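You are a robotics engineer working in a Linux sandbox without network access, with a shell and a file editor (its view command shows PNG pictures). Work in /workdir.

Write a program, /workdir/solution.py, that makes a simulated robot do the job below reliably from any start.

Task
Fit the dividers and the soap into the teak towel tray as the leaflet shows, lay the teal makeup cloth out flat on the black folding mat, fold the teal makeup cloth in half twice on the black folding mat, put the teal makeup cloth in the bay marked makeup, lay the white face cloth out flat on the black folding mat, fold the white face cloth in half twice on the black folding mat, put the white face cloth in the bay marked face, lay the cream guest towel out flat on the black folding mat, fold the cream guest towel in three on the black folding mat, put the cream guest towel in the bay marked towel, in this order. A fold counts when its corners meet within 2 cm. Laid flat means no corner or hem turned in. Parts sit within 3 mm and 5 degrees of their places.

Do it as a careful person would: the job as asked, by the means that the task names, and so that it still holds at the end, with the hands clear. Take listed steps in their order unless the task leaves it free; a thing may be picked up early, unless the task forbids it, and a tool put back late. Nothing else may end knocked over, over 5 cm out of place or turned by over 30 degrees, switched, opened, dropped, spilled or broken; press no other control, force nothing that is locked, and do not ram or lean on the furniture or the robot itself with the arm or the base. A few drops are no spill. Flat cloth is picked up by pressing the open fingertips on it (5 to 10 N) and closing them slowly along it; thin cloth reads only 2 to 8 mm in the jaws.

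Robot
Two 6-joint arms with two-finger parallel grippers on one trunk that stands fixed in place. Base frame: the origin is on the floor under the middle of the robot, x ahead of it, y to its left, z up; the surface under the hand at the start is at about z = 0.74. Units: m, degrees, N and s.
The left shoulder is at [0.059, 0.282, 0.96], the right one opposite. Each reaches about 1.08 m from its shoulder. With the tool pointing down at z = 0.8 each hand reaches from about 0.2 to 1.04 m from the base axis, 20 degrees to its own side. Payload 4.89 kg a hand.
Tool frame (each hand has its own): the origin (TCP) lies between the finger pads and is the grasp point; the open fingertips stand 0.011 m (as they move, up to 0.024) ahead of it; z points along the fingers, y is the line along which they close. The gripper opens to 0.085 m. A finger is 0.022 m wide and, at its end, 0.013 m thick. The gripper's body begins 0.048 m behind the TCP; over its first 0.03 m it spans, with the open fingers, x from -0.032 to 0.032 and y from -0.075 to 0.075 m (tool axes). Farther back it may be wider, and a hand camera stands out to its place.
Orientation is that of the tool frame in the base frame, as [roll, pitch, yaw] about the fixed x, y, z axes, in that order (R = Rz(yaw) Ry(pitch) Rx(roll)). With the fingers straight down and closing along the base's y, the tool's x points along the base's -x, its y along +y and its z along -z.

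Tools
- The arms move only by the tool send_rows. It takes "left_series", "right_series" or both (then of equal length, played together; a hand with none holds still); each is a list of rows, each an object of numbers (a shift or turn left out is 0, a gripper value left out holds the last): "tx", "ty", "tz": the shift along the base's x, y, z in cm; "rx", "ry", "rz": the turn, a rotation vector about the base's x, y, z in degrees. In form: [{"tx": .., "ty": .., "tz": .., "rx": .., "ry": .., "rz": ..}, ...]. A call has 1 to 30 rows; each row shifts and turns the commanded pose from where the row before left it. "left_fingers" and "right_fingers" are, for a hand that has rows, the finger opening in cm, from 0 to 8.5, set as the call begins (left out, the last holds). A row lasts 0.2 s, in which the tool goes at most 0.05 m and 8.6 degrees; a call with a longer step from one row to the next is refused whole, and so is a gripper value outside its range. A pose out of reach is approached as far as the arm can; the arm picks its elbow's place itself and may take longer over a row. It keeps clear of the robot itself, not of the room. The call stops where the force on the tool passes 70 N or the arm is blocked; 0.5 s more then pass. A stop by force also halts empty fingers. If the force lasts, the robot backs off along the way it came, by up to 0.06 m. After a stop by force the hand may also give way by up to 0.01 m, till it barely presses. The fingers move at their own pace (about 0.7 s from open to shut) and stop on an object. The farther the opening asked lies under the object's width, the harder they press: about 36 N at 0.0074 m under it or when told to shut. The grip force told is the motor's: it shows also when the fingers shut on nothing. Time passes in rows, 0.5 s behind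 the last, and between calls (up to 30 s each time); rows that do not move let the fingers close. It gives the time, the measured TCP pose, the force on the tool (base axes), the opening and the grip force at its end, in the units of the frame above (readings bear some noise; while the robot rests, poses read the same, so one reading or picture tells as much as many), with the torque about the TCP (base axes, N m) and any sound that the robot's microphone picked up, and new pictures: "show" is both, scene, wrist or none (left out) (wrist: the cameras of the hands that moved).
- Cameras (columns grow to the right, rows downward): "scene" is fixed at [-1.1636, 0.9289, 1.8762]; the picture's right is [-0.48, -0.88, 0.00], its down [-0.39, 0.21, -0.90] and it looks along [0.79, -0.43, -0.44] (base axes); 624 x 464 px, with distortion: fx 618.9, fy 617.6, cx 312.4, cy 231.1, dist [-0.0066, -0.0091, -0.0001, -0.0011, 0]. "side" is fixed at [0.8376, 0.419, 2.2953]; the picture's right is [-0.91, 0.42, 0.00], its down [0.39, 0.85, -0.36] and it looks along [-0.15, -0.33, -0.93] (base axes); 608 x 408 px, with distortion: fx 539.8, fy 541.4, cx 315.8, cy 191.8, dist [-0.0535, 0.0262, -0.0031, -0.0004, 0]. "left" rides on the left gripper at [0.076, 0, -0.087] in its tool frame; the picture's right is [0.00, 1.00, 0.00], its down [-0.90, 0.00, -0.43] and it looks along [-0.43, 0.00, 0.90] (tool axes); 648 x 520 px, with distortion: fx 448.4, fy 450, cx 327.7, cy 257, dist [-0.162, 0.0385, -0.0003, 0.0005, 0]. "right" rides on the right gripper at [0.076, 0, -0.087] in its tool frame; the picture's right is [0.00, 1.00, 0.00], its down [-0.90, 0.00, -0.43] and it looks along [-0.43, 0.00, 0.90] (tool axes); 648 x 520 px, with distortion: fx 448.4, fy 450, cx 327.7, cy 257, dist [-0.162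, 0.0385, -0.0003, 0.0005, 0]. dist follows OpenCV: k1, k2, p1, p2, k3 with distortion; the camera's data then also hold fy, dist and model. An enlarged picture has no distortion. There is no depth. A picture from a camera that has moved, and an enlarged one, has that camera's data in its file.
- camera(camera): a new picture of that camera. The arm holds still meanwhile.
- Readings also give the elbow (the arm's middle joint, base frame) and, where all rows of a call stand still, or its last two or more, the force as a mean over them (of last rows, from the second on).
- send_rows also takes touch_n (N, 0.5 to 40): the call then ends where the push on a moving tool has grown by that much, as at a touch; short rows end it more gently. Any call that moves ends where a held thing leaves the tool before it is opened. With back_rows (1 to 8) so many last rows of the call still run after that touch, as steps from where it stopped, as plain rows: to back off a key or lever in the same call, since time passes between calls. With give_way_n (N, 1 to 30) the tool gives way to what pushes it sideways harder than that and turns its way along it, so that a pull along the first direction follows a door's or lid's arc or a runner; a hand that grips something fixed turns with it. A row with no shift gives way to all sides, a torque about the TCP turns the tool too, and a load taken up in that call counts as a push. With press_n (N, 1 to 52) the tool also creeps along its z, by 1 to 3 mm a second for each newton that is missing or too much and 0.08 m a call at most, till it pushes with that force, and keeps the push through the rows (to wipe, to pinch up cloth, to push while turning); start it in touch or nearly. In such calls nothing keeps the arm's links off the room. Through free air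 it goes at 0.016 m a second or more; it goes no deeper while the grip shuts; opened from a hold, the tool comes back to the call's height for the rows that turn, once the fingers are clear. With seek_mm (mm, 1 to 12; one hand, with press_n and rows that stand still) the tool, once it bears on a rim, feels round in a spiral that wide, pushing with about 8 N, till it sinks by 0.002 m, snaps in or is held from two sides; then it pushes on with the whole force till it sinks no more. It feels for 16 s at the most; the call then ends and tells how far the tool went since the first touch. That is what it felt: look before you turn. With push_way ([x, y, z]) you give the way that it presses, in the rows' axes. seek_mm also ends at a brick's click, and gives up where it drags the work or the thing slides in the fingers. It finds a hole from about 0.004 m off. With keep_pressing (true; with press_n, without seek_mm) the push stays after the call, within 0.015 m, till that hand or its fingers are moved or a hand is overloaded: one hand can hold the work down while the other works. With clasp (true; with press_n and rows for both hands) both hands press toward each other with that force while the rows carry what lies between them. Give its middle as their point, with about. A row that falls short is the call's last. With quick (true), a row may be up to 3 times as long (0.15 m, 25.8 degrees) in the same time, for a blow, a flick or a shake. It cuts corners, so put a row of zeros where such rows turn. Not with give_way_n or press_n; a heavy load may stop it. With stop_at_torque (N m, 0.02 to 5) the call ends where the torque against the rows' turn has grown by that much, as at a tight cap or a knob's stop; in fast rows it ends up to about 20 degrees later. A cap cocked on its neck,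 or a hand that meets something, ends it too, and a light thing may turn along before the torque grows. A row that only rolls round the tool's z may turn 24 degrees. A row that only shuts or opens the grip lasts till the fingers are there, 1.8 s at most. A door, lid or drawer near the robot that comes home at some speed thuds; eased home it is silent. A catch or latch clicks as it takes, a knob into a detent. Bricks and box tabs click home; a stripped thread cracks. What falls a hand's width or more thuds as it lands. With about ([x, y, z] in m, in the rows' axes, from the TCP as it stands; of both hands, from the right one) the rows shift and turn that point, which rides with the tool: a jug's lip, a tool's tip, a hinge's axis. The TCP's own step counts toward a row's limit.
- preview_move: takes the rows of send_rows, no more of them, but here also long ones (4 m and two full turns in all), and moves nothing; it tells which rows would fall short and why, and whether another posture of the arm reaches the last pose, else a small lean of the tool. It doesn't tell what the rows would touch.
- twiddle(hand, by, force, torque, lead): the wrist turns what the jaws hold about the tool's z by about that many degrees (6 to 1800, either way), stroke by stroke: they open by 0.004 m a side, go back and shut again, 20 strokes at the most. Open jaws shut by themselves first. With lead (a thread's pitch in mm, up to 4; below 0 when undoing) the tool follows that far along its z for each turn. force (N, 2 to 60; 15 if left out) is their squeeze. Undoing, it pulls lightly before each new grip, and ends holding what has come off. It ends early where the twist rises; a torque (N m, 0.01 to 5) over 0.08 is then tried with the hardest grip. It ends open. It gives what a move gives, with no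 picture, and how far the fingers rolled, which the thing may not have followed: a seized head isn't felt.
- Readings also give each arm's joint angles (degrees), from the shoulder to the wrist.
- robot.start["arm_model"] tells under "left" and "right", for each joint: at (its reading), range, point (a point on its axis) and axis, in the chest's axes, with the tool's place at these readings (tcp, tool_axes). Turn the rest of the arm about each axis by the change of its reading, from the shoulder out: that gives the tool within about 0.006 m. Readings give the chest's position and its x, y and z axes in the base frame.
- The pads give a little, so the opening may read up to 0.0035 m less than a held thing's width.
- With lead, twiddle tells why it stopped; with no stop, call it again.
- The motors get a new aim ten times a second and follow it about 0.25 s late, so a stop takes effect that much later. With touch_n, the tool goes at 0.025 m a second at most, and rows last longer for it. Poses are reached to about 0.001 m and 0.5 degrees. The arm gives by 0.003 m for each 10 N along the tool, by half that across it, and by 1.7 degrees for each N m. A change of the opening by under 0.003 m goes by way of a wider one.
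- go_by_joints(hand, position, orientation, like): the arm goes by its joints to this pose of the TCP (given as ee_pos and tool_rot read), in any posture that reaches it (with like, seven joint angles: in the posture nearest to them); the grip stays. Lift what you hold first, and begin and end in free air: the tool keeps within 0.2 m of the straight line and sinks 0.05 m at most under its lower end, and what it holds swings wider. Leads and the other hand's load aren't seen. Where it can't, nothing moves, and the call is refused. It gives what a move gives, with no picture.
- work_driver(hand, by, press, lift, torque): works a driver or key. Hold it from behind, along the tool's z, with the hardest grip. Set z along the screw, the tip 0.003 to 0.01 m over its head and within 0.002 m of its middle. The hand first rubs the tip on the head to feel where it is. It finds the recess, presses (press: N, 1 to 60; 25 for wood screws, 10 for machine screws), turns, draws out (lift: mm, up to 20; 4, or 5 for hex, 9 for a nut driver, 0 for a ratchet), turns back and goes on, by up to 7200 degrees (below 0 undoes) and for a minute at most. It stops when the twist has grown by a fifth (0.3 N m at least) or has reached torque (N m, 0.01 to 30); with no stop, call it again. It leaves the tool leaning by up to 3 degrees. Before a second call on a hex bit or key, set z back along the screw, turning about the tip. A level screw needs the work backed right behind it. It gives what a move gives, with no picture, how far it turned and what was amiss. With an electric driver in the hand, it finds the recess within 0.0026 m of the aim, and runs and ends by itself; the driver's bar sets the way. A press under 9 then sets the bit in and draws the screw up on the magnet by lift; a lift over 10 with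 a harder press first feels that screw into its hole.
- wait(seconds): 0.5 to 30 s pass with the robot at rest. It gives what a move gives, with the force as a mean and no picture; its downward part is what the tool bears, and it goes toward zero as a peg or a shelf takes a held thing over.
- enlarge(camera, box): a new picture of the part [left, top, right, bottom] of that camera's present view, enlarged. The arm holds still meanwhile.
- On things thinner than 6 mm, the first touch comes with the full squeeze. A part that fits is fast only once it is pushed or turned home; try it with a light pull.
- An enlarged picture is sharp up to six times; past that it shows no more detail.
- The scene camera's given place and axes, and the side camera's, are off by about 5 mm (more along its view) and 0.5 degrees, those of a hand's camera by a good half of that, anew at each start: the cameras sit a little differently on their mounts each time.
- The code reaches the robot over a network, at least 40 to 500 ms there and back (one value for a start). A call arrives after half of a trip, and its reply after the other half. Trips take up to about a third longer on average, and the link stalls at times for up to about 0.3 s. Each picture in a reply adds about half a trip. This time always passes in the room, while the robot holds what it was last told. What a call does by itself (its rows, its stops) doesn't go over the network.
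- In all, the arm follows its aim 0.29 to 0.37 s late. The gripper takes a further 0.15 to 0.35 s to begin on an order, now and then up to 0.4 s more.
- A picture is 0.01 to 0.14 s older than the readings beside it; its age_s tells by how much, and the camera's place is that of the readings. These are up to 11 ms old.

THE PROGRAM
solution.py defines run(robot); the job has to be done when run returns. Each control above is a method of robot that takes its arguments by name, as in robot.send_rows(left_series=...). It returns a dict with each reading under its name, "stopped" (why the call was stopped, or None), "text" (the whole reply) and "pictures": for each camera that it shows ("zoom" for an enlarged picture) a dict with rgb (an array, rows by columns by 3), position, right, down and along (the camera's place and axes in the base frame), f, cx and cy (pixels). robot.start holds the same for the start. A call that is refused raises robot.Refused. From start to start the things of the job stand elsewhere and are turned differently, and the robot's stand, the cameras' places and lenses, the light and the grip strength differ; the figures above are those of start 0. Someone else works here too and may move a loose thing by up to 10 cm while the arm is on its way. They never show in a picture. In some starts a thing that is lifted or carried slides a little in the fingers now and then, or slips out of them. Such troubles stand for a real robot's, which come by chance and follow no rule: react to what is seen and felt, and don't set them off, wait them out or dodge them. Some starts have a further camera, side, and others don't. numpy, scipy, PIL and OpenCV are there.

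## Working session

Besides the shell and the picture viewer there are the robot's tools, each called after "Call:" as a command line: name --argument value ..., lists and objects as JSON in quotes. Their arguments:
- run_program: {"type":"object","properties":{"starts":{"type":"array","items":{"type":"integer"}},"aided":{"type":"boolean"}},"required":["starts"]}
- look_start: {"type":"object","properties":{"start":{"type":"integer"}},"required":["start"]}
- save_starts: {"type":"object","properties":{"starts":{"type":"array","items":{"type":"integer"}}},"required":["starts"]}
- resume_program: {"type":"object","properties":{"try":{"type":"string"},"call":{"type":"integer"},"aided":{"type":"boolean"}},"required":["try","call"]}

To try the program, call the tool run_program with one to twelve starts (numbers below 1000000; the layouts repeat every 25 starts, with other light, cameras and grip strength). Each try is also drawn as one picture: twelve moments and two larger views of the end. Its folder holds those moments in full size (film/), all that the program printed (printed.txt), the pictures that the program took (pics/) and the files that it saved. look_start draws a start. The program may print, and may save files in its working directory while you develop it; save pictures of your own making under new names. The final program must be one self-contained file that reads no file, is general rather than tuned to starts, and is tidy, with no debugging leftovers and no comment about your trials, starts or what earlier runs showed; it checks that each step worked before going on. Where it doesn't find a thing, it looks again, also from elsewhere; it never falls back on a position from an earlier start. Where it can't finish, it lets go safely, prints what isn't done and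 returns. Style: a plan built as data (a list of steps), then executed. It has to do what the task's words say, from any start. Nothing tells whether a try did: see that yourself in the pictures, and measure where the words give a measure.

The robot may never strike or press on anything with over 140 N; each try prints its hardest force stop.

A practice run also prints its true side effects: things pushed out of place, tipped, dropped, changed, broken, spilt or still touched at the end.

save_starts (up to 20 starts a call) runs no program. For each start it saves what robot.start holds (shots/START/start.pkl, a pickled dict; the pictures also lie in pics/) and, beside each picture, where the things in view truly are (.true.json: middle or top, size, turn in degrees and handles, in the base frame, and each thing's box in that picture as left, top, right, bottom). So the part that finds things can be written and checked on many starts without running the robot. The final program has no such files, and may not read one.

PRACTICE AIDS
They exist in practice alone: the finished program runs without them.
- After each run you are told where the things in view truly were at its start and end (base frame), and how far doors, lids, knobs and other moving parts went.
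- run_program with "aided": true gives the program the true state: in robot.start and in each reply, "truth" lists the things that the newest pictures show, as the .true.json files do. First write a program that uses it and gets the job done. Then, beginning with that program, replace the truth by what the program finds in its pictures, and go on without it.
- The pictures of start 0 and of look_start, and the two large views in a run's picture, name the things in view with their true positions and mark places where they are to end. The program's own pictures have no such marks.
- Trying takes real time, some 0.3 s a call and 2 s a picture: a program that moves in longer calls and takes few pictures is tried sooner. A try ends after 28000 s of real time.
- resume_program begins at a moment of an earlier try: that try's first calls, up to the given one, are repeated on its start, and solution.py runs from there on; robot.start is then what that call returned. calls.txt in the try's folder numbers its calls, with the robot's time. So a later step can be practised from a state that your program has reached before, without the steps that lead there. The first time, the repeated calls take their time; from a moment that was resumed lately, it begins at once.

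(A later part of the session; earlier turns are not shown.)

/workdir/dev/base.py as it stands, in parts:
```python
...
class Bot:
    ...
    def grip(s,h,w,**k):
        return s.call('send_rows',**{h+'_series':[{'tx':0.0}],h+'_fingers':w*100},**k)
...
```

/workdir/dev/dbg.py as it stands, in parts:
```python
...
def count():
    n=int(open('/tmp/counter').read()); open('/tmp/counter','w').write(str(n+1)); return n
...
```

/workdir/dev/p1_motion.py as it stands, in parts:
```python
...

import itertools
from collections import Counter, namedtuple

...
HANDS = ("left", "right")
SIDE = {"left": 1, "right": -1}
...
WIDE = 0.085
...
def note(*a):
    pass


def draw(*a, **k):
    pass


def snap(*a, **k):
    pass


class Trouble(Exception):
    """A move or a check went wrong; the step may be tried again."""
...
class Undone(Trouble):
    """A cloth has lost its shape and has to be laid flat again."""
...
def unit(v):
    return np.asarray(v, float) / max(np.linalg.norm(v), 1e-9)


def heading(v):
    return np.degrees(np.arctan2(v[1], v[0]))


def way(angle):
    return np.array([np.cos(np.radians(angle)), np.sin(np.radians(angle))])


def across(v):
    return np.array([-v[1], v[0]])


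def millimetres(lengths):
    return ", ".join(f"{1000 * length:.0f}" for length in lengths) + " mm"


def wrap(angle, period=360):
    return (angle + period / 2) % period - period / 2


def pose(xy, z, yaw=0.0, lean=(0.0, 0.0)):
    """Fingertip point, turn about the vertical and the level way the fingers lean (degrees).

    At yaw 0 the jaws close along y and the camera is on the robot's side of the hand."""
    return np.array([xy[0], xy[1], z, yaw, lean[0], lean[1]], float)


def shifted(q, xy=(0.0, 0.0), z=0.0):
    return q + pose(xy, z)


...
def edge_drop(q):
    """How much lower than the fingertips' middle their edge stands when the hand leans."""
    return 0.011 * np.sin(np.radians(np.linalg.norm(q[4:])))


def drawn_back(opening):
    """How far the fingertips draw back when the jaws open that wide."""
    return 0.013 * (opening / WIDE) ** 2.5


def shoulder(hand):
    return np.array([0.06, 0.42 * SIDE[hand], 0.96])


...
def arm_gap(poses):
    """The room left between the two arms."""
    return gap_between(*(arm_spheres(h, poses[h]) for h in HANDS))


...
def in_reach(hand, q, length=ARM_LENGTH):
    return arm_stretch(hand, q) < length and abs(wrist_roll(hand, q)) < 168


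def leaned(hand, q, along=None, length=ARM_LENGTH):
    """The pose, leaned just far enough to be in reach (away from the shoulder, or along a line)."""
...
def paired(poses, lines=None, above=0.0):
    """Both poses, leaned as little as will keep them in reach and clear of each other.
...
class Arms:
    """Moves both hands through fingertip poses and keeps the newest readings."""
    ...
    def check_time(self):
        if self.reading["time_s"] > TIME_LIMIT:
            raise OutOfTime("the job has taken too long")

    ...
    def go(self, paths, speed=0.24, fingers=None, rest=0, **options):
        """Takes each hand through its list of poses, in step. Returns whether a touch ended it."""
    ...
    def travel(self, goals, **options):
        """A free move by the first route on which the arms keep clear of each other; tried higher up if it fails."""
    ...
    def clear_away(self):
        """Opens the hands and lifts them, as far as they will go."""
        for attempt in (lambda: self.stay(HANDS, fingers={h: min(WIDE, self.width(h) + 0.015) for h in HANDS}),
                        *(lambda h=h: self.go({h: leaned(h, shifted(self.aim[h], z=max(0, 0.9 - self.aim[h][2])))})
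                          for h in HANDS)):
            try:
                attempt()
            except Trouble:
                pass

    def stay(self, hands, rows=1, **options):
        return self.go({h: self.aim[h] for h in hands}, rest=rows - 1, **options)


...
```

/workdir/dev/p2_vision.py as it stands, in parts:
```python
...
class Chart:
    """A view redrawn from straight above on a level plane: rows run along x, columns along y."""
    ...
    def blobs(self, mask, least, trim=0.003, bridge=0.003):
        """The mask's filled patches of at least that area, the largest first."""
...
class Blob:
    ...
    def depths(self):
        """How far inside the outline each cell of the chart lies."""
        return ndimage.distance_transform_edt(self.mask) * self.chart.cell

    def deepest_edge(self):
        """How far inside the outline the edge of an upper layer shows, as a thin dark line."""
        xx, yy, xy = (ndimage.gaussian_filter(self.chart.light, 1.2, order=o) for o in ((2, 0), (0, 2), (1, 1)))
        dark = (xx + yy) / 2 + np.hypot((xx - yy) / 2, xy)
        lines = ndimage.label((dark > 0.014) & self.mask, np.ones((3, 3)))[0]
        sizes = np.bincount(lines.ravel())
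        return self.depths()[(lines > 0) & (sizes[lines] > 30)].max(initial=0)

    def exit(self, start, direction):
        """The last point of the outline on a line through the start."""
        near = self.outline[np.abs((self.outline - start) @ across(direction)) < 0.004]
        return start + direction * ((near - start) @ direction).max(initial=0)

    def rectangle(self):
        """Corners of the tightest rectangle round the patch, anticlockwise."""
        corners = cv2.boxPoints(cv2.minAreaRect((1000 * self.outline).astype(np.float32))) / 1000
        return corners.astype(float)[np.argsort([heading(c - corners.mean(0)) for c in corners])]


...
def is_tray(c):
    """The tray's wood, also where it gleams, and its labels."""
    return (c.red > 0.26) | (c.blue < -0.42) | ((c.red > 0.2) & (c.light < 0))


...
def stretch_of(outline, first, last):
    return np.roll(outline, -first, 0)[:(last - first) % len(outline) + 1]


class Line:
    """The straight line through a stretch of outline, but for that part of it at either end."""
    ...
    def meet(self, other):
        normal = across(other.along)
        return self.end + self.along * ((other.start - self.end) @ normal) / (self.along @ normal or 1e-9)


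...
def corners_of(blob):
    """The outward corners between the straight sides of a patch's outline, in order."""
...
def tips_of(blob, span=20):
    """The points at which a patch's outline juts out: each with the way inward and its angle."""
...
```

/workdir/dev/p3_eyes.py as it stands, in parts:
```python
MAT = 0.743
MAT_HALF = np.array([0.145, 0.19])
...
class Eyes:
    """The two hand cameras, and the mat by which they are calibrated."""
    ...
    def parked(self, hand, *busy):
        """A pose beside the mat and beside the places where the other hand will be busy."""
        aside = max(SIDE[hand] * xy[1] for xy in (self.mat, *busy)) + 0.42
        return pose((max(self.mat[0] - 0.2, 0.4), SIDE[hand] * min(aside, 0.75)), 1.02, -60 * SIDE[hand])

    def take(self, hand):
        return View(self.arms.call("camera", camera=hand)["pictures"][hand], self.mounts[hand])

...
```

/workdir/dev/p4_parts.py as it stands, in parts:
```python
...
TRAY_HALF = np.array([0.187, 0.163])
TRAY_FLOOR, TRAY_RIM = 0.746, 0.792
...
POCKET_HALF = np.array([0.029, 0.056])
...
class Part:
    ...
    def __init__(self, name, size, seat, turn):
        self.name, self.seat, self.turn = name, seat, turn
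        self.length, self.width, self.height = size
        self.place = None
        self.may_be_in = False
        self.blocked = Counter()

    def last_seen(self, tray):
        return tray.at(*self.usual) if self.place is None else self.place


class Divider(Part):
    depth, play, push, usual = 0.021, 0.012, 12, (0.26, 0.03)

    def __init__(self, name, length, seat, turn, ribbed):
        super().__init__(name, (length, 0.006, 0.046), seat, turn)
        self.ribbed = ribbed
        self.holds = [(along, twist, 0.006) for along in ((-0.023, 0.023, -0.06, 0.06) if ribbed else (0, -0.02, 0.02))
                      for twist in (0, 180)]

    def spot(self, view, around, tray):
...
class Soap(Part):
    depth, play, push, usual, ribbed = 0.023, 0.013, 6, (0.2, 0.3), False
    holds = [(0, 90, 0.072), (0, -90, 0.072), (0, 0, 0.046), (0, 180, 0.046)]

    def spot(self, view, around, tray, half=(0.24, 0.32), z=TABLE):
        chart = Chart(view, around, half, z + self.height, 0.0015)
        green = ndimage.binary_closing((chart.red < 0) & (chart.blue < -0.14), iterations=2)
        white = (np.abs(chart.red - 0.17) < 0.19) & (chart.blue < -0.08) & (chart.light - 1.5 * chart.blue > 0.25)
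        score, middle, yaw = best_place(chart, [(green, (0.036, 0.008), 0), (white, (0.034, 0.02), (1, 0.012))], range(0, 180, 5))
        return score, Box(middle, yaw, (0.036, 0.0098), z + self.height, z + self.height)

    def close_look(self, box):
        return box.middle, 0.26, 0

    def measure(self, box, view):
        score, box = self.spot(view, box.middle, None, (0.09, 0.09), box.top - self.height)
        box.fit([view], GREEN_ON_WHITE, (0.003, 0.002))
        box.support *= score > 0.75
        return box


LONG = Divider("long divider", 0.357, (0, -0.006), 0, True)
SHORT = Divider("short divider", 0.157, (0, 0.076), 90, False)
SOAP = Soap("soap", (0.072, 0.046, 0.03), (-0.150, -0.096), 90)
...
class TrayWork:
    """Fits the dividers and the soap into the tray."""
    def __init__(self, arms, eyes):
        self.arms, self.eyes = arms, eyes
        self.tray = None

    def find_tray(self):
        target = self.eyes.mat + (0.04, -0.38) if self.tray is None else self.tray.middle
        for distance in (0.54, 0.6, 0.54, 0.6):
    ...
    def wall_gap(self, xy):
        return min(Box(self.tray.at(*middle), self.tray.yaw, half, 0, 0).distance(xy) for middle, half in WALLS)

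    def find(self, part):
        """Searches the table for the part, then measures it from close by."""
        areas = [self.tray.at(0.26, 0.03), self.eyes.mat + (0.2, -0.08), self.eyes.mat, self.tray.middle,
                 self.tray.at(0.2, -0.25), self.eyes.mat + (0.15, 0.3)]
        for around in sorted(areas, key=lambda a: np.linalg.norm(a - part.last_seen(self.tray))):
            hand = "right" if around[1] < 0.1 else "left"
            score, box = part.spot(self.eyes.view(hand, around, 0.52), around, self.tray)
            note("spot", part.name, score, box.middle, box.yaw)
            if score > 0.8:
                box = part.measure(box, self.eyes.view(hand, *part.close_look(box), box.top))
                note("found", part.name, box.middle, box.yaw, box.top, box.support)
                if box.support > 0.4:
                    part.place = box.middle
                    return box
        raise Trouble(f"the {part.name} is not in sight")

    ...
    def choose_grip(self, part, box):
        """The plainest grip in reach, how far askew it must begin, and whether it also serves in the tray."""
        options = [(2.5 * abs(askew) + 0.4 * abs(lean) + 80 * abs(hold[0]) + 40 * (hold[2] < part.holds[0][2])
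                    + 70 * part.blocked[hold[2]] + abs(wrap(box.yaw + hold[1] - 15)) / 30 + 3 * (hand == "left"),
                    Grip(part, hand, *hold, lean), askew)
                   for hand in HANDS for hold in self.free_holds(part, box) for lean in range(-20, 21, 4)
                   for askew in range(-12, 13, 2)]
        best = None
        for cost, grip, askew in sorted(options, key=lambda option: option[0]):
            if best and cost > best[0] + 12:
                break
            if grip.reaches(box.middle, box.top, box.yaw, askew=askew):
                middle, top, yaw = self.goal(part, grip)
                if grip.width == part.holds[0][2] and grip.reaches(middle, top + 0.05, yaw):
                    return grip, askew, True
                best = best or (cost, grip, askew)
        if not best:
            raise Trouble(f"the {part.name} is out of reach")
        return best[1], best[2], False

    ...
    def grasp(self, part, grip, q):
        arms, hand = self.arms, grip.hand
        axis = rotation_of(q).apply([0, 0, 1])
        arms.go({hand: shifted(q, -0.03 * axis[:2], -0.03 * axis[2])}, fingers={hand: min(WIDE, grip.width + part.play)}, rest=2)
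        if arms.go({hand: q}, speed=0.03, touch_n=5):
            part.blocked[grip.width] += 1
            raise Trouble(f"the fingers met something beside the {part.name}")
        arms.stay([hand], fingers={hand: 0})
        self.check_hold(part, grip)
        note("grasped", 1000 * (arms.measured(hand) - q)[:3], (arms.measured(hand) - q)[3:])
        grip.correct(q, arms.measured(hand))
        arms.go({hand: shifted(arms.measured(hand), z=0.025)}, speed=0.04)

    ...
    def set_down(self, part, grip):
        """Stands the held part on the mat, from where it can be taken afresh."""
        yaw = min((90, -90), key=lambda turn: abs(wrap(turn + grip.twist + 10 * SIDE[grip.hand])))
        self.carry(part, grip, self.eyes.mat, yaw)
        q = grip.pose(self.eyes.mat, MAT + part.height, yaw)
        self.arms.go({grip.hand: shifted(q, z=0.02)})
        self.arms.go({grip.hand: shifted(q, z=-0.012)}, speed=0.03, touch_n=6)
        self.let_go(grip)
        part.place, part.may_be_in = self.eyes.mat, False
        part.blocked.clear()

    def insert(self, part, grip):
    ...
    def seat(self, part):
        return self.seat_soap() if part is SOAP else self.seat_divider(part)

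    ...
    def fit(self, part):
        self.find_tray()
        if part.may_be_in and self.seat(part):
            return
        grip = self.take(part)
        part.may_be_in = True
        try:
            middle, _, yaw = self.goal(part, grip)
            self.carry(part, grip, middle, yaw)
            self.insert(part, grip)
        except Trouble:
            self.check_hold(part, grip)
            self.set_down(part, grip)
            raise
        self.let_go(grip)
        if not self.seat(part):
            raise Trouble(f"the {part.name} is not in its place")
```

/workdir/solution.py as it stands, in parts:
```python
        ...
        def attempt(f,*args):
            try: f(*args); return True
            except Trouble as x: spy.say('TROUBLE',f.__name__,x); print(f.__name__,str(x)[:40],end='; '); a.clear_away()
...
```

View /workdir/v/a.png

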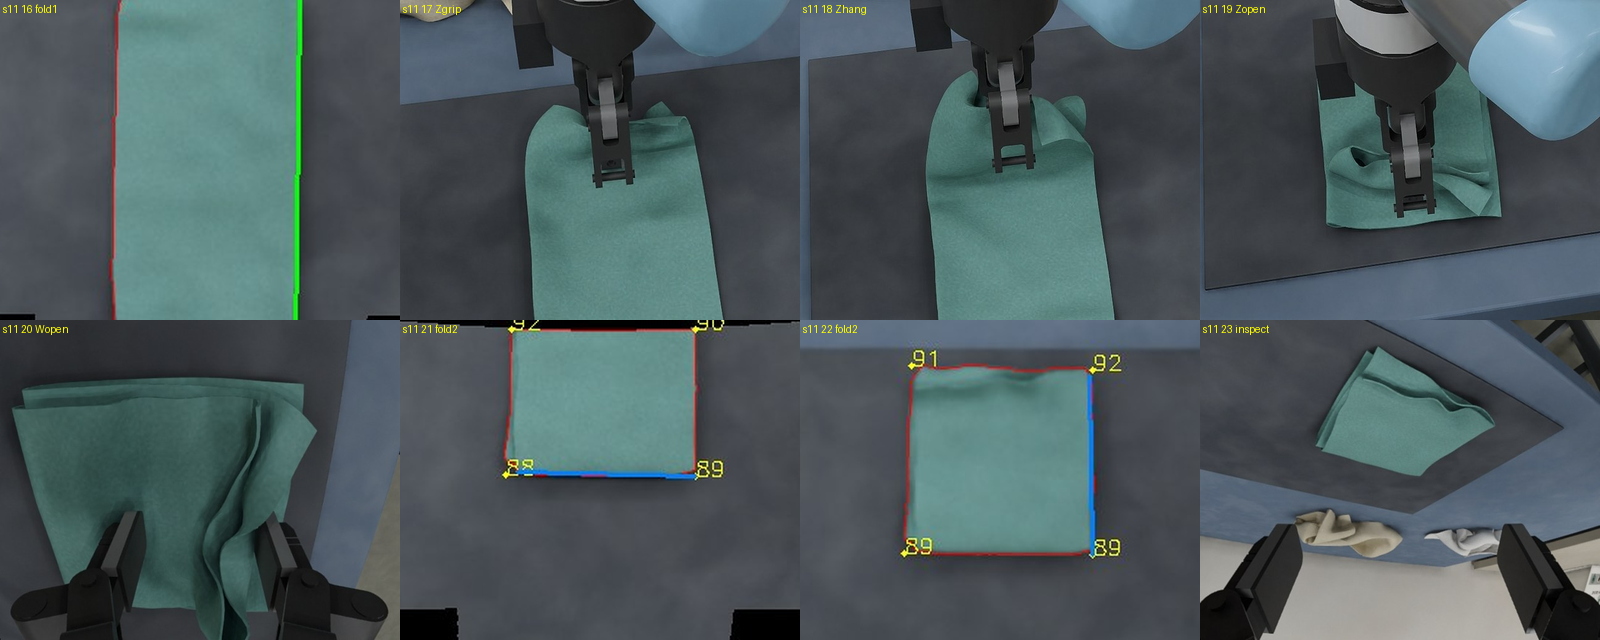

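```bash
cd /workdir; cp dev/p5_cloth.py dev/old_p5f.txt; cat > dev/p5_cloth.py <<'EOF'


# ---------------------------------------------------------------- cloths

X, Y = np.eye(2)
PRESS = 7                                    # push of the open fingertips on cloth (N)
BEYOND = 0.004                               # how far outside a hem the outer fingertip comes down
SHUT = 0.011                                 # the opening at which a scoop has gathered its fold
HELD = 0.0013                                # the jaws read less than this when they are empty
FOLD_SCOOP = 0.052                           # the opening that takes up two layers
STOW_SCOOP = 0.058                           # the opening that takes up a folded cloth
FOLD_BRUSH = 0.009
FOLD_SKEW = 0.0
MOST_EASE = 0.004                            # the most by which creases may blur the outline of a flat cloth

# A cloth's colour test, its size flat and folded, and the middle and half sizes of its bay in the tray's axes.
Cloth = namedtuple("Cloth", "name colour size folded bay bay_half")
TEAL = Cloth("teal makeup cloth", is_teal, (0.25, 0.25), (0.125, 0.125), (0.091, 0.076), (0.088, 0.079))
WHITE = Cloth("white face cloth", is_white, (0.25, 0.25), (0.125, 0.125), (-0.091, 0.076), (0.088, 0.079))
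CREAM = Cloth("cream guest towel", is_cream, (0.25, 0.325), (0.247, 0.108), (0.031, -0.082), (0.148, 0.073))


class Hem:
    """A stretch of outline that two hands could take, with the cloth to its left.

    full is the length of the cloth's side if the stretch runs from corner to corner.
    A hem without a worth is just a line between two outlying points."""

    def __init__(self, start, end, worth, full=None, blunt=(0, 0)):
        self.start, self.end, self.worth, self.full, self.blunt = start, end, worth, full, blunt
        self.length = np.linalg.norm(end - start)
        self.along = unit(end - start)
        self.inward = across(self.along)


def hems_of(blob, cloth):
    """Whole sides between two corners and straight runs from a square corner, the likeliest true hems first."""
    corners, hems = corners_of(blob), []
    for a, b in itertools.permutations(corners, 2):
        length = np.linalg.norm(b.point - a.point)
        full = min((side for side in cloth.size if side > length - 0.012), default=np.inf)
        if length < 0.85 * full or max(a.squareness, b.squareness) < 0.3 or max(a.angle, b.angle) > 135:
            continue
        depth = (stretch_of(blob.outline, a.index, b.index) - a.point) @ across(unit(b.point - a.point))
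        if depth.min() > -0.013 and depth.max() < 0.035:
            worth = 0.22 + 0.14 * (a.squareness + b.squareness) - 4 * abs(full - 0.004 - length) - 3 * np.abs(depth).mean()
            hems.append(Hem(a.point, b.point, worth, full, (a.blunt, b.blunt)))
    for c in corners:
        for step in (1, -1) if c.squareness > 0.25 else ():
            points = np.roll(blob.outline, -c.index, 0)[::step][int(2000 * c.blunt):int(1000 * max(cloth.size)) - 20] - c.point
            bent = (n for n in range(30, len(points), 3) if np.abs(points[:n] @ across(unit(points[n]))).max() > 0.008)
            end = points[next(bent, len(points)) - 12]
            if np.linalg.norm(end) > 0.09:
                worth = (0.04 + min(np.linalg.norm(end), 0.2)) * np.sqrt(c.squareness)
                hems.append(Hem(*(c.point, c.point + end)[::step], worth, None, (c.blunt, 0)[::step]))
    return sorted(hems, key=lambda hem: -hem.worth)


class Sheet:
    """A patch taken as four-cornered: its axes are those nearest to the base's x and y.

    blunt tells how far the outline stays short of each corner, dents how far each side bends."""

    def __init__(self, blob):
        self.blob, outline = blob, blob.outline
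        frame = blob.rectangle()
        turn = wrap(heading(frame[1] - frame[0]), 90)
        marks = [np.argmax(outline @ way(turn + 45 + 90 * k)) for k in range(4)]
        edges = [stretch_of(outline, a, b) for a, b in zip(marks, np.roll(marks, -1))]
        self.corners = outline[marks]
        self.dents = np.zeros(4)
        if min(map(len, edges)) > 50:
            lines = [Line(edge, 0.15) for edge in edges]
            self.corners = np.array([lines[k - 1].meet(lines[k]) for k in range(4)])
            self.dents = np.array([Line(edge[25:-25]).bend if len(edge) > 60 else 0 for edge in edges])
        self.blunt = spatial.distance.cdist(self.corners, outline).min(1)
        far_left, near_left, near_right, far_right = self.corners
        self.middle = self.corners.mean(0)
        spans = np.array([far_left + far_right - near_left - near_right, far_left + near_left - far_right - near_right]) / 2
        self.size = np.linalg.norm(spans, axis=1)
        self.x, self.y = map(unit, spans)
        self.sides = np.linalg.norm(np.roll(self.corners, -1, 0) - self.corners, axis=1)
        self.diagonals = np.linalg.norm(self.corners[:2] - self.corners[2:], axis=1)

    def measures(self, size, slack):
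        return (np.abs(self.sides - np.tile(size, 2)) < np.resize(slack, 4)).all()

    def is_spread(self, cloth, slack):
        return self.measures(np.subtract(cloth.size, 0.004), slack) and np.ptp(self.diagonals) < 1.5 * slack

    def is_flat(self, cloth, ease):
        return (self.is_spread(cloth, 0.009 + ease) and self.blob.area > (0.935 - 3 * ease) * np.prod(cloth.size)
                and self.blunt.max() < 0.008 + ease and self.dents.max() < 0.011 + ease)


def scoop_depth(opening):
    """How far inside the cloth's edge a scoop ends."""
    return opening - BEYOND - SHUT / 2


def station(middle, z, angle, lean=(0, 0), slack=0.003):
    """Where two hands hold a line of cloth: its middle, height and way, their lean and how slack they leave it."""
    return np.array([*middle, z, angle, *lean, slack])


class Hold:
    """Two hands on one line of cloth; angle is the way from the right hand to the left."""

    def __init__(self, middle, span, angle, twists):
        self.middle, self.span, self.angle, self.twists = middle, span, angle, twists

    def poses(self, at):
        half = way(at[3]) * (self.span - at[6]) / 2
        return {h: pose(at[:2] + SIDE[h] * half, at[2], at[3] + self.twists[h], at[4:6]) for h in HANDS}

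    def leg(self, a, b, first, splits=2):
        """Both hands' poses on the way from the first ones, at station a, to station b; None if there is no way."""
        last = paired(self.poses(b))
        if last:
            halfway = {h: (first[h] + last[h]) / 2 for h in HANDS}
            if arm_gap(halfway) > 0.008 and all(in_reach(h, halfway[h], 0.813) for h in HANDS):
                return [last]
            before = splits and self.leg(a, (a + b) / 2, first, splits - 1)
            after = before and self.leg((a + b) / 2, b, before[-1], splits - 1)
            return before + after if after else None

    def route(self, stations):
        """The poses at the grip, then the leg to each station; None if the arms can't pass through them all."""
        stations = [station(self.middle, MAT, self.angle, slack=0), *stations]
        both = self.poses(stations[0])
        route = [[paired(both, {h: way(q[3]) for h, q in both.items()}, 0.06)]]
        for a, b in zip(stations, stations[1:]):
            leg = route[-1][-1] and self.leg(a, b, route[-1][-1])
            if not leg:
                return None
            route.append(leg)
        return route


def best_route(a, b, stations_for):
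    """The least strained way for two hands to take the points a and b and pass through the hold's stations.

    The jaws close across the line between the points."""
    found = []
    for right, left in ((a, b), (b, a)):
        angle = wrap(heading(left - right) - 90) + 90
        for inward in ((0, 0), (180, 0), (0, 180)) if -20 < angle < 200 else ():
            hold = Hold((a + b) / 2, np.linalg.norm(b - a), angle, {"right": -inward[0], "left": inward[1] - 180})
            route = hold.route(stations_for(hold))
            if route:
                strain = sum(np.linalg.norm(q[4:]) for q in route[0][0].values()) + abs(angle - 90) / 2 + 0.05 * sum(inward)
                found.append((strain, hold, route))
                break
    if not found:
        raise Trouble("the two hands can't take the cloth there")
    return min(found, key=lambda option: option[0])[1:]


def tracks(legs):
    return {h: [both[h] for leg in legs for both in leg] for h in HANDS}


class ClothWork:
    """Lays cloths flat, folds them and puts them in their bays."""

    def __init__(self, arms, eyes, trays):
        self.arms, self.eyes, self.trays = arms, eyes, trays
        self.places, self.stowed, self.holding = {}, [], []
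        self.last_move = self.led = None
        self.dice = np.random.default_rng(0)

    @property
    def mat(self):
        return self.eyes.mat

    @property
    def tray(self):
        return self.trays.tray

    @property
    def better_hand(self):
        return "right" if self.mat[1] < 0.03 else "left"

    def lane(self, right, left):
        """A point on the mat within those limits of its middle, towards where both arms reach well."""
        return self.mat + Y * np.clip(0.4 * (0.03 - self.mat[1]), -right, left)

    def on_mat(self, sheet):
        return (np.abs(sheet.corners - self.mat) < MAT_HALF + 0.008).all()

    # -- looking

    def patch(self, chart, cloth):
        """The largest patch of the cloth's colour, leaving out the leaflet, the soap and the cloths in their bays."""
        tray = self.tray
        x, y = np.moveaxis(chart.xy - self.mat, -1, 0)
        room = chart.box(tray.middle, TRAY_HALF + 0.03, tray.yaw) & ~is_tray(chart)
        for middle, half in [(SOAP.seat, POCKET_HALF)] + [(other.bay, other.bay_half) for other in self.stowed]:
            room &= ~chart.box(tray.at(*middle), half, tray.yaw)
        room |= (x > -0.19) & (y > np.where(x < 0.33, -0.21, -0.1))
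        blob = next(iter(chart.blobs(cloth.colour(chart) & room, 0.005)), None)
        draw(chart, blob, cloth)
        return blob

    def look(self, cloth, distance=0.5):
        """The cloth's patch, sought where it was left and then all over the table."""
        areas = [self.mat + offset for offset in ((0.08, 0.33), (0.22, 0.08), (0, 0), (0, 0.5), (0.25, 0.45), (0.04, -0.33))]
        target = self.places[cloth] if cloth in self.places else areas.pop(0)
        for _ in range(10):
            view = self.eyes.view("left" if target[1] > -0.02 else "right", target, distance)
            blob = self.patch(Chart(view, target, (0.24, 0.36), MAT + 0.002), cloth)
            if blob and blob.whole:
                self.places[cloth] = blob.middle
                return blob
            if not blob and not areas:
                break
            target, distance = blob.middle if blob else areas.pop(0), 0.6
        raise Trouble(f"the {cloth.name} is not in sight")

    def seen_flat(self, cloth):
        sheet = Sheet(self.look(cloth))
        if not (self.on_mat(sheet) and sheet.is_flat(cloth, MOST_EASE + 0.002)):
            raise Undone("it no longer lies flat on the mat")
        return sheet

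    def seen_halved(self, cloth):
        sheet = Sheet(self.look(cloth, 0.36))
        note("ONCE", 1000 * sheet.sides, 1000 * sheet.diagonals, 1000 * sheet.dents, 1000 * sheet.blunt, sheet.blob.deepest_edge(), 1000 * (sheet.middle - self.mat))
        if not sheet.measures((0.247, 0.124), (0.012, 0.008)):
            raise Undone(f"folded once, its sides are {millimetres(sheet.sides)}")
        return sheet

    def seen_folded(self, cloth):
        sheet = Sheet(self.look(cloth, 0.24 + 0.5 * cloth.folded[0]))
        offset = sheet.blob.deepest_edge()
        note("FOLDED", 1000 * sheet.sides, 1000 * sheet.diagonals, 1000 * sheet.dents, 1000 * sheet.blunt, offset, 1000 * (sheet.middle - self.mat))
        snap("inspect", cloth, sheet.middle)
        if not sheet.measures(cloth.folded, 0.013) or offset > 0.02:
            raise Undone(f"folded, its sides are {millimetres(sheet.sides)} and its layers {millimetres([offset])} apart")
        return sheet

    # -- taking hold and letting go

    def clears_tray(self, q):
        knuckles = [q[:2] + s * 0.055 * way(q[3] + 90) - 0.05 * np.radians(q[4:]) for s in (1, -1)]
        return min(self.tray.distance(p) for p in knuckles) > 0.025

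    def pinch(self, grips, opening, toward=np.zeros(2), tilt=0.0, scoop=0, least=HELD):
        """Presses the open fingertips on the cloth and shuts them, so that the hands end in those poses.

        In a scoop, made in so many steps, the inner fingertip stays where it is and the outer one gathers up
        every layer of an edge. toward tells which side the cloth is on."""
        arms, hands = self.arms, list(grips)
        inward = {h: way(q[3] + 90) * np.sign(way(q[3] + 90) @ toward) for h, q in grips.items()}
        grips = {h: q + pose(-inward[h] * bool(scoop) * (opening - SHUT) / 2, edge_drop(q), 0, tilt * inward[h])
                 for h, q in grips.items()}
        goals = {h: self.eyes.parked(h, *grips.values()) for h in HANDS}
        goals.update({h: shifted(q, z=0.06) for h, q in grips.items()})
        arms.travel(goals, fingers={h: opening for h in grips})
        for _ in range(2):
            arms.go({h: shifted(q, z=0.005) for h, q in grips.items()}, speed=0.1)
            arms.stay(grips, 4, press_n=PRESS)
            widths = np.linspace(opening, SHUT, scoop + 1)
            for before, width in zip(widths, widths[1:]):
                arms.go({h: shifted(arms.aim[h], inward[h] * (before - width) / 2) for h in grips}, speed=0.012,
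                        press_n=PRESS, fingers={h: width for h in grips})
                if max(map(arms.width, grips)) > width + 0.012:
                    raise Trouble("a fingertip is caught")
            arms.stay(grips, 4, press_n=PRESS, fingers={h: 0 for h in grips})
            note("closed", [(h, arms.width(h), arms.reading[h + "_grasp_force"]) for h in grips])
            if max(map(arms.width, grips)) > 0.028:
                raise Trouble("the fingers did not shut on the cloth")
            weak = [h for h in grips if arms.reading[h + "_grasp_force"] < 18]
            if weak:
                arms.go({h: shifted(arms.aim[h], z=0.005) for h in weak},
                        fingers={h: max(0.0032, arms.width(h) + 0.0005) for h in weak})
                arms.stay(weak, fingers={h: 0 for h in weak})
            note("pinched", opening, [(h, arms.width(h), arms.reading[h + "_grasp_force"], round(np.linalg.norm(q[4:]))) for h, q in grips.items()])
            grips = {h: shifted(q, 0.005 * inward[h]) for h, q in grips.items() if arms.width(h) < least}
            if not grips:
                self.holding = hands
                return
            opening += 0.01
            arms.go({h: shifted(q, z=0.025) for h, q in grips.items()}, fingers={h: opening for h in grips}, rest=2)
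        raise Trouble("the pinch is empty")

    def release(self, opening):
        """Opens the hands that hold cloth, and tells which they are."""
        hands, self.holding = self.holding, []
        self.arms.stay(hands, fingers={h: opening for h in hands})
        return hands

    def rise(self, hands):
        self.arms.go({h: leaned(h, shifted(self.arms.aim[h], z=0.07)) for h in hands})

    def brush_out(self, forward, height, opening=0.05):
        """Lets go of a hem and strokes it forward with the rear fingertips, so that it unrolls."""
        low = {h: np.r_[q[:2], MAT + height + edge_drop(q) - drawn_back(opening), q[3:]] for h, q in self.arms.aim.items()}
        hands = self.release(opening)
        self.arms.go({h: [low[h], leaned(h, shifted(low[h], (opening + 0.015) * forward))] for h in hands}, speed=0.06)
        self.rise(hands)

    def lay_crease(self, route, forward):
        """Pinches up a crease, takes it along a route of four legs and draws the fingers off it."""
        arms = self.arms
        self.pinch(route[0][0], 0.042)
        arms.go(tracks(route[1:3]), speed=0.11, rest=2)
        arms.go(tracks(route[3:]), speed=0.1)
        self.release(0.02)
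        arms.go({h: [leaned(h, shifted(q, 0.022 * forward, 0.014)), leaned(h, shifted(q, 0.025 * forward, 0.05))]
                 for h, q in arms.aim.items()}, speed=0.1)
        arms.go(route[2][-1])

    def recover(self):
        """After a trouble: lowers onto the mat any cloth that hangs from the hands, and clears them away."""
        held, self.holding = {h: self.arms.aim[h] for h in self.holding}, []
        if held and min(q[2] for q in held.values()) > TRAY_RIM + 0.02:
            shift = self.mat - np.mean([q[:2] for q in held.values()], 0)
            stops = [{h: leaned(h, pose(q[:2] + shift, z or q[2], q[3])) for h, q in held.items()} for z in (None, MAT + 0.04)]
            if len(held) == 2:
                stops = [paired(both) for both in stops]
            if all(stops):
                with contextlib.suppress(Trouble):
                    self.arms.go({h: [stop[h] for stop in stops] for h in held}, speed=0.12)
        self.arms.clear_away()

    # -- laying flat

    def fetch(self, cloth, blob):
        """Lifts the cloth out of the tray and trails it onto the mat."""
        hand, length = "right", np.linalg.norm(cloth.size)
        point = max(blob.chart.xy[blob.depths() > 0.012][::41], key=lambda p: min(self.trays.wall_gap(p), 0.05)
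                    + 0.1 * np.linalg.norm(p - blob.middle) + 0.005 * self.dice.random())
        q = pose(point, TRAY_FLOOR + 0.06, self.tray.yaw + 90)
        self.pinch({hand: shifted(leaned(hand, q, way(q[3])), z=-0.055)}, 0.045)
        stops = [(point, TRAY_RIM + 0.8 * length), (self.mat - 0.13 * Y, TRAY_RIM + 0.8 * length), (self.mat + 0.1 * Y, MAT + 0.02)]
        self.arms.go({hand: [leaned(hand, pose(xy, z, q[3])) for xy, z in stops]}, speed=0.16)
        self.rise(self.release(0.035))

    def drag_out(self, cloth, blob):
        """Hangs the cloth from one outlying point and trails it onto the mat, which leaves a corner at its tail."""
        arms, hand, length = self.arms, "left", np.linalg.norm(cloth.size)
        along = way(np.clip(72 + heading(self.mat), 65, 100))

        def worth(tip):
            point, _, angle = tip
            return (np.linalg.norm(point - blob.middle) - 0.001 * abs(angle - 85) + 0.04 * self.dice.random()
                    - 3 * max(0, np.linalg.norm(point - shoulder(hand)[:2]) - 0.92) - (self.tray.distance(point) < 0.06)
                    - 0.5 * (self.last_move == "drag") * (point - blob.middle) @ along)

        point, inward, _ = max(tips_of(blob), key=worth)
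        note("drag_out", point)
        q = pose(point + 0.036 * inward, MAT + 0.07, wrap(heading(inward) + 30, 180) - 30)
        self.pinch({hand: shifted(leaned(hand, q, way(q[3])), z=-0.07)}, 0.05, least=0.0016)
        q = arms.aim[hand]
        start = self.lane(0.0, 0.03) - (0.01, 0) - 0.165 * along
        end = start + along * (length - 0.04)
        yaw = np.clip(wrap(heading(-along) + q[3] - heading(inward) + 30) - 30, -150, 120)
        arms.go({hand: [leaned(hand, pose(q[:2] - (0.04, 0), TABLE + length * 0.8, q[3])),
                        leaned(hand, pose(start, MAT + length, yaw)),
                        leaned(hand, pose(end - 0.06 * along, MAT + 0.04, yaw)),
                        leaned(hand, pose(end, MAT + 0.012, yaw))]})
        self.rise(self.release(0.035))

    def plan_spread(self, cloth, blob, hem, lengthwise, flip):
        """How to hang the cloth from two points of a hem and trail it onto the mat.

        It is trailed along the mat's length or across it, and with flip it lands with its other face up."""
        drop = sum(cloth.size) - hem.full if hem.full else 0.9 * np.linalg.norm(cloth.size)
        spare = 0 if lengthwise else MAT_HALF[1] - (hem.full or hem.length) / 2 - 0.018
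        lane = self.lane(min(spare, 0.03 * bool(hem.full)), min(spare, 0.07))
        turn = 0 if hem.full else np.clip(1.1 * heading(self.mat), -25, 25)
        laid = drop if lengthwise else min(drop, 0.29)

        def stations(hold):
            sense = np.sign(way(hold.angle - 90) @ hem.inward) * (1 if flip else -1)
            angle = 90 + (90 * sense if lengthwise else turn)
            hold.forward = f = way(angle - 90) * sense
            end = lane + f * (laid / 2 - 0.04)
            start = end - f * min(drop + 0.02, 0.31)
            hold.stations = [station(hold.middle + 0.3 * drop * hem.inward, MAT + 0.7 * drop, hold.angle, slack=0.008),
                             station((hold.middle + start) / 2, MAT + drop + 0.03, (hold.angle + angle) / 2, slack=0.008),
                             station(start, MAT + drop + 0.01, angle), station(end - 0.05 * f, MAT + 0.05, angle),
                             station(end, MAT + (0.01 if hem.full else 0.028), angle)]
            return hold.stations

        opening = 0.034 if hem.worth else 0.044
        insets = [max(np.clip(0.1 * (hem.full or hem.length), 0.013, 0.024), 1.4 * blunt + 0.012) for blunt in hem.blunt]
        ends = [hem.start + insets[0] * hem.along, hem.end - insets[1] * hem.along]
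        if hem.worth:
            ends = [blob.exit(p + 0.02 * hem.inward, -hem.inward) + (opening / 2 - BEYOND) * hem.inward for p in ends]
        hold, route = best_route(*ends, stations)
        if not all(map(self.clears_tray, route[0][0].values())):
            raise Trouble("the hem lies too near the tray")
        return hold, route, opening

    def spread(self, hem, hold, route, opening):
        """Carries out such a plan. A hem that lies short of its length is drawn taut on the way."""
        arms = self.arms
        note("spread", hem.start, hem.end, round(hem.length, 3), hem.full, round(hold.angle), hold.twists, hold.forward, [len(leg) for leg in route])
        self.pinch(route[0][0], opening, hem.inward, 1.5 * bool(hem.worth))
        give = hem.full - 0.006 - hem.length if hem.full else 0 if hem.worth else 0.08
        slack = int(give > 0.012)
        if slack:
            arms.go(tracks(route[1:2]))
            apart = {h: shifted(q, SIDE[h] * way(hold.angle) * (give + 0.008) / 2) for h, q in route[1][-1].items()}
            if all(in_reach(h, q) for h, q in apart.items()):
                taut = arms.go(apart, speed=0.015, touch_n=2.5)
                hold.span = np.linalg.norm((arms.aim["left"] - arms.aim["right"])[:2]) - 0.004 * taut
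                note("stretched", taut, hold.span, give)
                route = hold.route(hold.stations) or route
        arms.go(tracks(route[1 + slack:4]), rest=3)
        arms.go(tracks(route[4:]), speed=0.16)
        self.led = hold.forward
        if hem.full:
            self.brush_out(hold.forward, 0.0075)
        else:
            self.rise(self.release(0.05))

    def spreads(self, cloth, blob):
        """The hems worth taking, each with a way to trail it, the most promising first."""
        options = []
        for hem in hems_of(blob, cloth):
            worth = hem.worth + 0.04 * self.dice.random() + 0.08 * ((hem.full or 0) > cloth.size[0])
            if self.led is not None:
                worth += -0.35 * (hem.inward @ self.led < -0.7) + 0.04 * (bool(hem.full) and hem.inward @ self.led > 0.7)
            if worth > 0.11:
                turns = {None: [False], cloth.size[0]: [True, False], cloth.size[1]: [False]}[hem.full]
                options += [(worth - 0.08 * k - 0.06 * (not flip), hem, lengthwise, flip)
                            for k, lengthwise in enumerate(turns) for flip in (True, False)]
        options = [option[1:] for option in sorted(options, key=lambda option: -option[0])[:12]]
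        far = max(itertools.combinations([point + 0.01 * inward for point, inward, _ in tips_of(blob)], 2),
                  key=lambda pair: np.linalg.norm(pair[0] - pair[1]) + 0.03 * self.dice.random(), default=None)
        if far and np.linalg.norm(far[0] - far[1]) > 0.2 and self.last_move != "stretch":
            options.append((Hem(*far, None), False, True))
        return options

    def unfold(self, cloth, blob, afresh):
        """One move that should leave the cloth flatter; returns its kind."""
        if self.tray.distance(blob.middle) < 0.01:
            self.fetch(cloth, blob)
            return "fetch"
        for hem, lengthwise, flip in () if afresh else self.spreads(cloth, blob):
            try:
                plan = self.plan_spread(cloth, blob, hem, lengthwise, flip)
            except Trouble:
                note("no route", hem.start, hem.end, lengthwise, flip)
                continue
            note("plan", lengthwise, flip)
            self.spread(hem, *plan)
            return "whole" if hem.full else "part" if hem.worth else "stretch"
        self.led = None
        self.drag_out(cloth, blob)
        return "drag"

    def lay_flat(self, cloth):
        """Looks and unfolds in turn until the outline is the flat cloth's. Where that stalls it begins afresh."""
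        self.last_move = self.led = None
        best, stalls, ease = 0.0, 0, 0.0
        for move in range(25):
            self.arms.check_time()
            blob = self.look(cloth)
            sheet, spread = Sheet(blob), blob.area / np.prod(cloth.size)
            note("STATE", self.last_move, round(spread, 3), 1000 * sheet.sides, 1000 * sheet.diagonals, 1000 * sheet.dents, 1000 * sheet.blunt, 1000 * (sheet.middle - self.mat))
            if self.on_mat(sheet) and sheet.is_flat(cloth, ease):
                return (f"{move} moves, sides {millimetres(sheet.sides)}, "
                        f"corners rounded by {millimetres(sheet.blunt)}, {100 * spread:.0f} % of its area")
            if sheet.is_spread(cloth, 0.016):
                ease = min(ease + 0.001, MOST_EASE)
            if spread > best + 0.04 or spread > 0.8 or self.last_move == "drag":
                best, stalls = spread, 0
            try:
                self.last_move = self.unfold(cloth, blob, stalls >= 4 or np.linalg.norm(blob.middle - self.mat) > 0.23)
                self.places[cloth] = self.mat
                stalls += 1
                snap(None, self.last_move)
            except Trouble as trouble:
                print(f"   {trouble}")
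                snap(None, "fail")
                stalls += 0.5
                self.recover()
        raise Trouble("it won't lie flat")

    # -- folding

    def fold_in_half(self, cloth):
        """Lifts the middle line with both hands, lets the halves hang and lays them down together."""
        sheet = self.seen_flat(cloth)
        f, half = -SIDE[self.better_hand] * Y, sheet.size[1] / 2
        goal = self.lane(0.03, 0.06) - 0.004 * X
        end = goal + f * (half / 2 - 0.015)

        def stations(hold):
            angle = hold.angle + wrap(-hold.angle, 180)
            return [station(hold.middle, MAT + half + 0.02, hold.angle),
                    station(end - f * (half + 0.01), MAT + half + 0.015, angle),
                    station(end - 0.04 * f, MAT + 0.035, angle, -25 * f), station(end, MAT + 0.014, angle, -35 * f)]

        reach = sheet.x * (sheet.size[0] / 2 - 0.022) + FOLD_SKEW * f
        self.lay_crease(best_route(sheet.middle + reach, sheet.middle - reach, stations)[1], f)
        self.places[cloth] = goal
        snap(None, "fold1")
        return f"sides {millimetres(self.seen_halved(cloth).sides)}"

    def fold_again(self, cloth):
        """Scoops up both layers of the far end and lays them on the near end."""
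        sheet, hand = self.seen_halved(cloth), self.better_hand
        f, depth, yaw = -sheet.x, scoop_depth(FOLD_SCOOP), heading(sheet.x) - 90 * SIDE[hand]
        far, near = (np.mean([sheet.blob.exit(sheet.middle + s * 0.048 * sheet.y, d) for s in (1, -1)], 0) for d in (-f, f))
        start, end = far + depth * f, near - depth * f
        rise = 0.45 * np.linalg.norm(end - start)
        arc = [leaned(hand, pose(start + t * (end - start), MAT + z, yaw), way(yaw))
               for t, z in ((0, 0), (0.15, 0.72 * rise), (0.48, 1.05 * rise), (0.8, 0.72 * rise), (1, 0.016))]
        note("again", [q[3:] for q in arc])
        self.pinch({hand: arc[0]}, FOLD_SCOOP, f, 2.5, 3)
        self.arms.go({hand: arc[1:]}, speed=0.1)
        self.brush_out(f, FOLD_BRUSH)
        self.places[cloth] = (sheet.middle + near) / 2
        snap(None, "fold2")
        return f"sides {millimetres(self.seen_folded(cloth).sides)}"

    def fold_in_three(self, cloth):
        """Lifts the line a third of the way along and lays it on the other end, so that the towel lies in a Z."""
        sheet = self.seen_flat(cloth)
        f, third = -SIDE[self.better_hand] * sheet.y, sheet.size[1] / 3
        line = sheet.middle - f * third / 2
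        crease = line + f * third

        def stations(hold):
            return [station(line + f * third * 0.3, MAT + third * 0.7, hold.angle),
                    station(crease - f * 0.005, MAT + third - 0.008, hold.angle),
                    station(crease + f * (third - 0.015) * 0.7, MAT + third * 0.6, hold.angle),
                    station(crease + f * (third - 0.02), MAT + 0.018, hold.angle, -25 * f)]

        ends = [sheet.blob.exit(line, s * sheet.x) - 0.022 * s * sheet.x for s in (1, -1)]
        self.lay_crease(best_route(*ends, stations)[1], f)
        self.places[cloth] = crease + f * third / 2
        snap(None, "fold3")
        return f"sides {millimetres(self.seen_folded(cloth).sides)}"

    # -- putting away

    def stow(self, cloth):
        """Scoops up one end of the folded cloth, carries it hanging and trails it into its bay."""
        arms, hand, depth = self.arms, "right", scoop_depth(STOW_SCOOP)
        self.trays.find_tray()
        snap(None, "pick")
        sheet = self.seen_folded(cloth)
        length = sheet.size[0]
        near_room = sheet.middle[0] - length / 2 - (self.mat[0] - MAT_HALF[0])
        inward = sheet.x if cloth is CREAM and near_room > 0.012 else -sheet.x
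        q = pose(sheet.blob.exit(sheet.middle, -inward) + depth * inward, MAT + 0.06, heading(sheet.x) + 90)
        self.pinch({hand: shifted(leaned(hand, q, way(q[3])), z=-0.06)}, STOW_SCOOP, inward, 3, 3, least=0.004)
        f, yaw, hang = -np.sign(inward[0]) * way(self.tray.yaw), self.tray.yaw + 90, length - depth
        bay, high = self.tray.at(*cloth.bay), TRAY_RIM + hang + 0.035
        over, end = bay - f * (length / 2 - 0.05), bay + f * (hang - length / 2 - 0.006)
        stages = [(0.12, 0, [(q[:2] + 0.3 * hang * inward, MAT + 0.7 * hang, q[3]), (q[:2] + 0.5 * hang * inward, high, q[3])]),
                  (0.16, 2, [((q[:2] + over) / 2, high, yaw), (over, high, yaw)]),
                  (0.08, 0, [(over, TRAY_FLOOR + hang + 0.022, yaw), (bay - f * (length / 2 + 0.004), TRAY_FLOOR + hang + 0.012, yaw),
                             (end - 0.035 * f, TRAY_FLOOR + 0.035, yaw), (end, TRAY_FLOOR + 0.008, yaw)])]
        for speed, rest, stops in stages:
            if arms.width(hand) < HELD:
                raise Undone("it slipped from the fingers")
            arms.go({hand: [leaned(hand, pose(*stop)) for stop in stops]}, speed=speed, rest=rest)
        self.places[cloth] = bay
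        self.rise(self.release(0.045))
        snap(None, "bay")
        return self.check_bay(cloth)

    def check_bay(self, cloth):
        bay = self.tray.at(*cloth.bay)
        view = self.eyes.view("right", bay - (0.015, 0), 0.3 + 0.5 * cloth.folded[0], 0, TRAY_FLOOR)
        chart = Chart(view, bay, (0.24, 0.36), TRAY_FLOOR + 0.006)
        blob = self.patch(chart, cloth)
        snap("bay", bay, cloth)
        if not blob or (blob.mask & ~chart.box(bay, np.add(cloth.bay_half, 0.008), self.tray.yaw)).sum() > 100:
            raise Undone("it does not lie within its bay")
        sheet, offset = Sheet(blob), blob.deepest_edge()
        note("BAY", 1000 * sheet.sides, 1000 * sheet.dents, 1000 * sheet.blunt, offset, 1000 * (sheet.middle - bay))
        if not sheet.measures(cloth.folded, 0.022):
            raise Undone(f"in its bay, its sides are {millimetres(sheet.sides)}")
        self.stowed.append(cloth)
        return f"sides {millimetres(sheet.sides)}"
EOF
cat > dev/p6_plan.py <<'EOF'


# ---------------------------------------------------------------- the plan

TRIES = 6

# A step's action takes its things and returns what it measured of the result.
Step = namedtuple("Step", "what action things", defaults=[()])


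def make_plan(eyes, trays, cloths):
    twice = [("in half", cloths.fold_in_half), ("in half again", cloths.fold_again)]
    in_three = [("in three", cloths.fold_in_three)]
    plan = [Step("find the mat and calibrate the hand cameras", eyes.calibrate)]
    plan += [Step(f"fit the {part.name}", trays.fit, (part,)) for part in (LONG, SHORT, SOAP)]
    for cloth, folds in ((TEAL, twice), (WHITE, twice), (CREAM, in_three)):
        plan += [Step(f"lay the {cloth.name} out flat", cloths.lay_flat, (cloth,)),
                 *(Step(f"fold the {cloth.name} {how}", fold, (cloth,)) for how, fold in folds),
                 Step(f"put the {cloth.name} in its bay", cloths.stow, (cloth,))]
    return plan + [Step("take the hands clear", eyes.park)]


def execute(plan, arms, recover):
    """Does the steps in their order and returns those that are left undone."""
    index, failures = 0, Counter()
    while index < len(plan) and max(failures.values(), default=0) < TRIES:
        step = plan[index]
        try:
            arms.check_time()
            result = step.action(*step.things)
            print(f"{arms.reading['time_s']:.0f} s, done: {step.what}" + (f" ({result})" if result else ""))
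            index += 1
        except OutOfTime as reason:
            print(f"Stopping: {reason}")
            break
        except (Trouble, ValueError, IndexError) as trouble:
            print(f"{arms.reading['time_s']:.0f} s, failed: {step.what}: {trouble}")
            snap("failed", trouble)
            failures[index] += 1
            recover()
            if isinstance(trouble, Undone):
                index = [s.things for s in plan].index(step.things)
    return plan[index:]


def run(robot):
    arms = Arms(robot)
    eyes = Eyes(arms)
    trays = TrayWork(arms, eyes)
    cloths = ClothWork(arms, eyes, trays)
    snap("begin", arms, eyes, trays, cloths)
    left = execute(make_plan(eyes, trays, cloths), arms, cloths.recover)
    if left:
        cloths.recover()
        print("Not done: " + "; ".join(step.what for step in left))
EOF
python - <<'EOF'
import re
def sub(f,a,b,n=1):
    s=open(f).read(); assert s.count(a)>=1,(f,a); 
    if n==1: assert s.count(a)==1,(f,a,s.count(a))
    open(f,'w').write(s.replace(a,b))
sub('dev/p1_motion.py','import itertools\n','import contextlib\nimport itertools\n')
sub('dev/p1_motion.py','''        for attempt in (lambda: self.stay(HANDS, fingers={h: min(WIDE, self.width(h) + 0.015) for h in HANDS}),
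                        *(lambda h=h: self.go({h: leaned(h, shifted(self.aim[h], z=max(0, 0.9 - self.aim[h][2])))})
                          for h in HANDS)):
            try:
                attempt()
            except Trouble:
                pass
''','''        with contextlib.suppress(Trouble):
            self.stay(HANDS, fingers={h: min(WIDE, self.width(h) + 0.015) for h in HANDS})
        for h, q in list(self.aim.items()):
            with contextlib.suppress(Trouble):
                self.go({h: leaned(h, shifted(q, z=max(0, 0.9 - q[2])))})
''')
sub('dev/p3_eyes.py','''    def take(self, hand):''','''    def park(self):
        self.arms.travel({h: self.parked(h) for h in HANDS})

    def take(self, hand):''')
f='dev/p4_parts.py'
sub(f,'''        self.length, self.width, self.height = size
        self.place = None
        self.may_be_in = False
        self.blocked = Counter()

    def last_seen(self, tray):
        return tray.at(*self.usual) if self.place is None else self.place
''','''        self.length, self.width, self.height = size
''')
sub(f,'''        self.tray = None

    def find_tray''','''        self.tray = None
        self.places, self.may_be_in, self.blocked = {}, set(), Counter()

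    def find_tray''')
sub(f,'''        for around in sorted(areas, key=lambda a: np.linalg.norm(a - part.last_seen(self.tray))):''','''        likeliest = self.places.get(part, self.tray.at(*part.first_look))
        for around in sorted(areas, key=lambda a: np.linalg.norm(a - likeliest)):''')
sub(f,'depth, play, push, usual =','depth, play, push, first_look =')
sub(f,'depth, play, push, usual, ribbed =','depth, play, push, first_look, ribbed =')
sub(f,'part.place = box.middle','self.places[part] = box.middle')
sub(f,'70 * part.blocked[hold[2]]','70 * self.blocked[hold[2]]')
sub(f,'part.blocked[grip.width] += 1','self.blocked[grip.width] += 1')
sub(f,'''        part.place, part.may_be_in = self.eyes.mat, False
        part.blocked.clear()
''','''        self.places[part] = self.eyes.mat
        self.may_be_in.discard(part)
        self.blocked.clear()
''')
sub(f,'if part.may_be_in and self.seat(part):','if part in self.may_be_in and self.seat(part):')
sub(f,'part.may_be_in = True','self.may_be_in.add(part)')
EOF
cd dev && python -c "import core; print('ok')"
```

```text
ok
```

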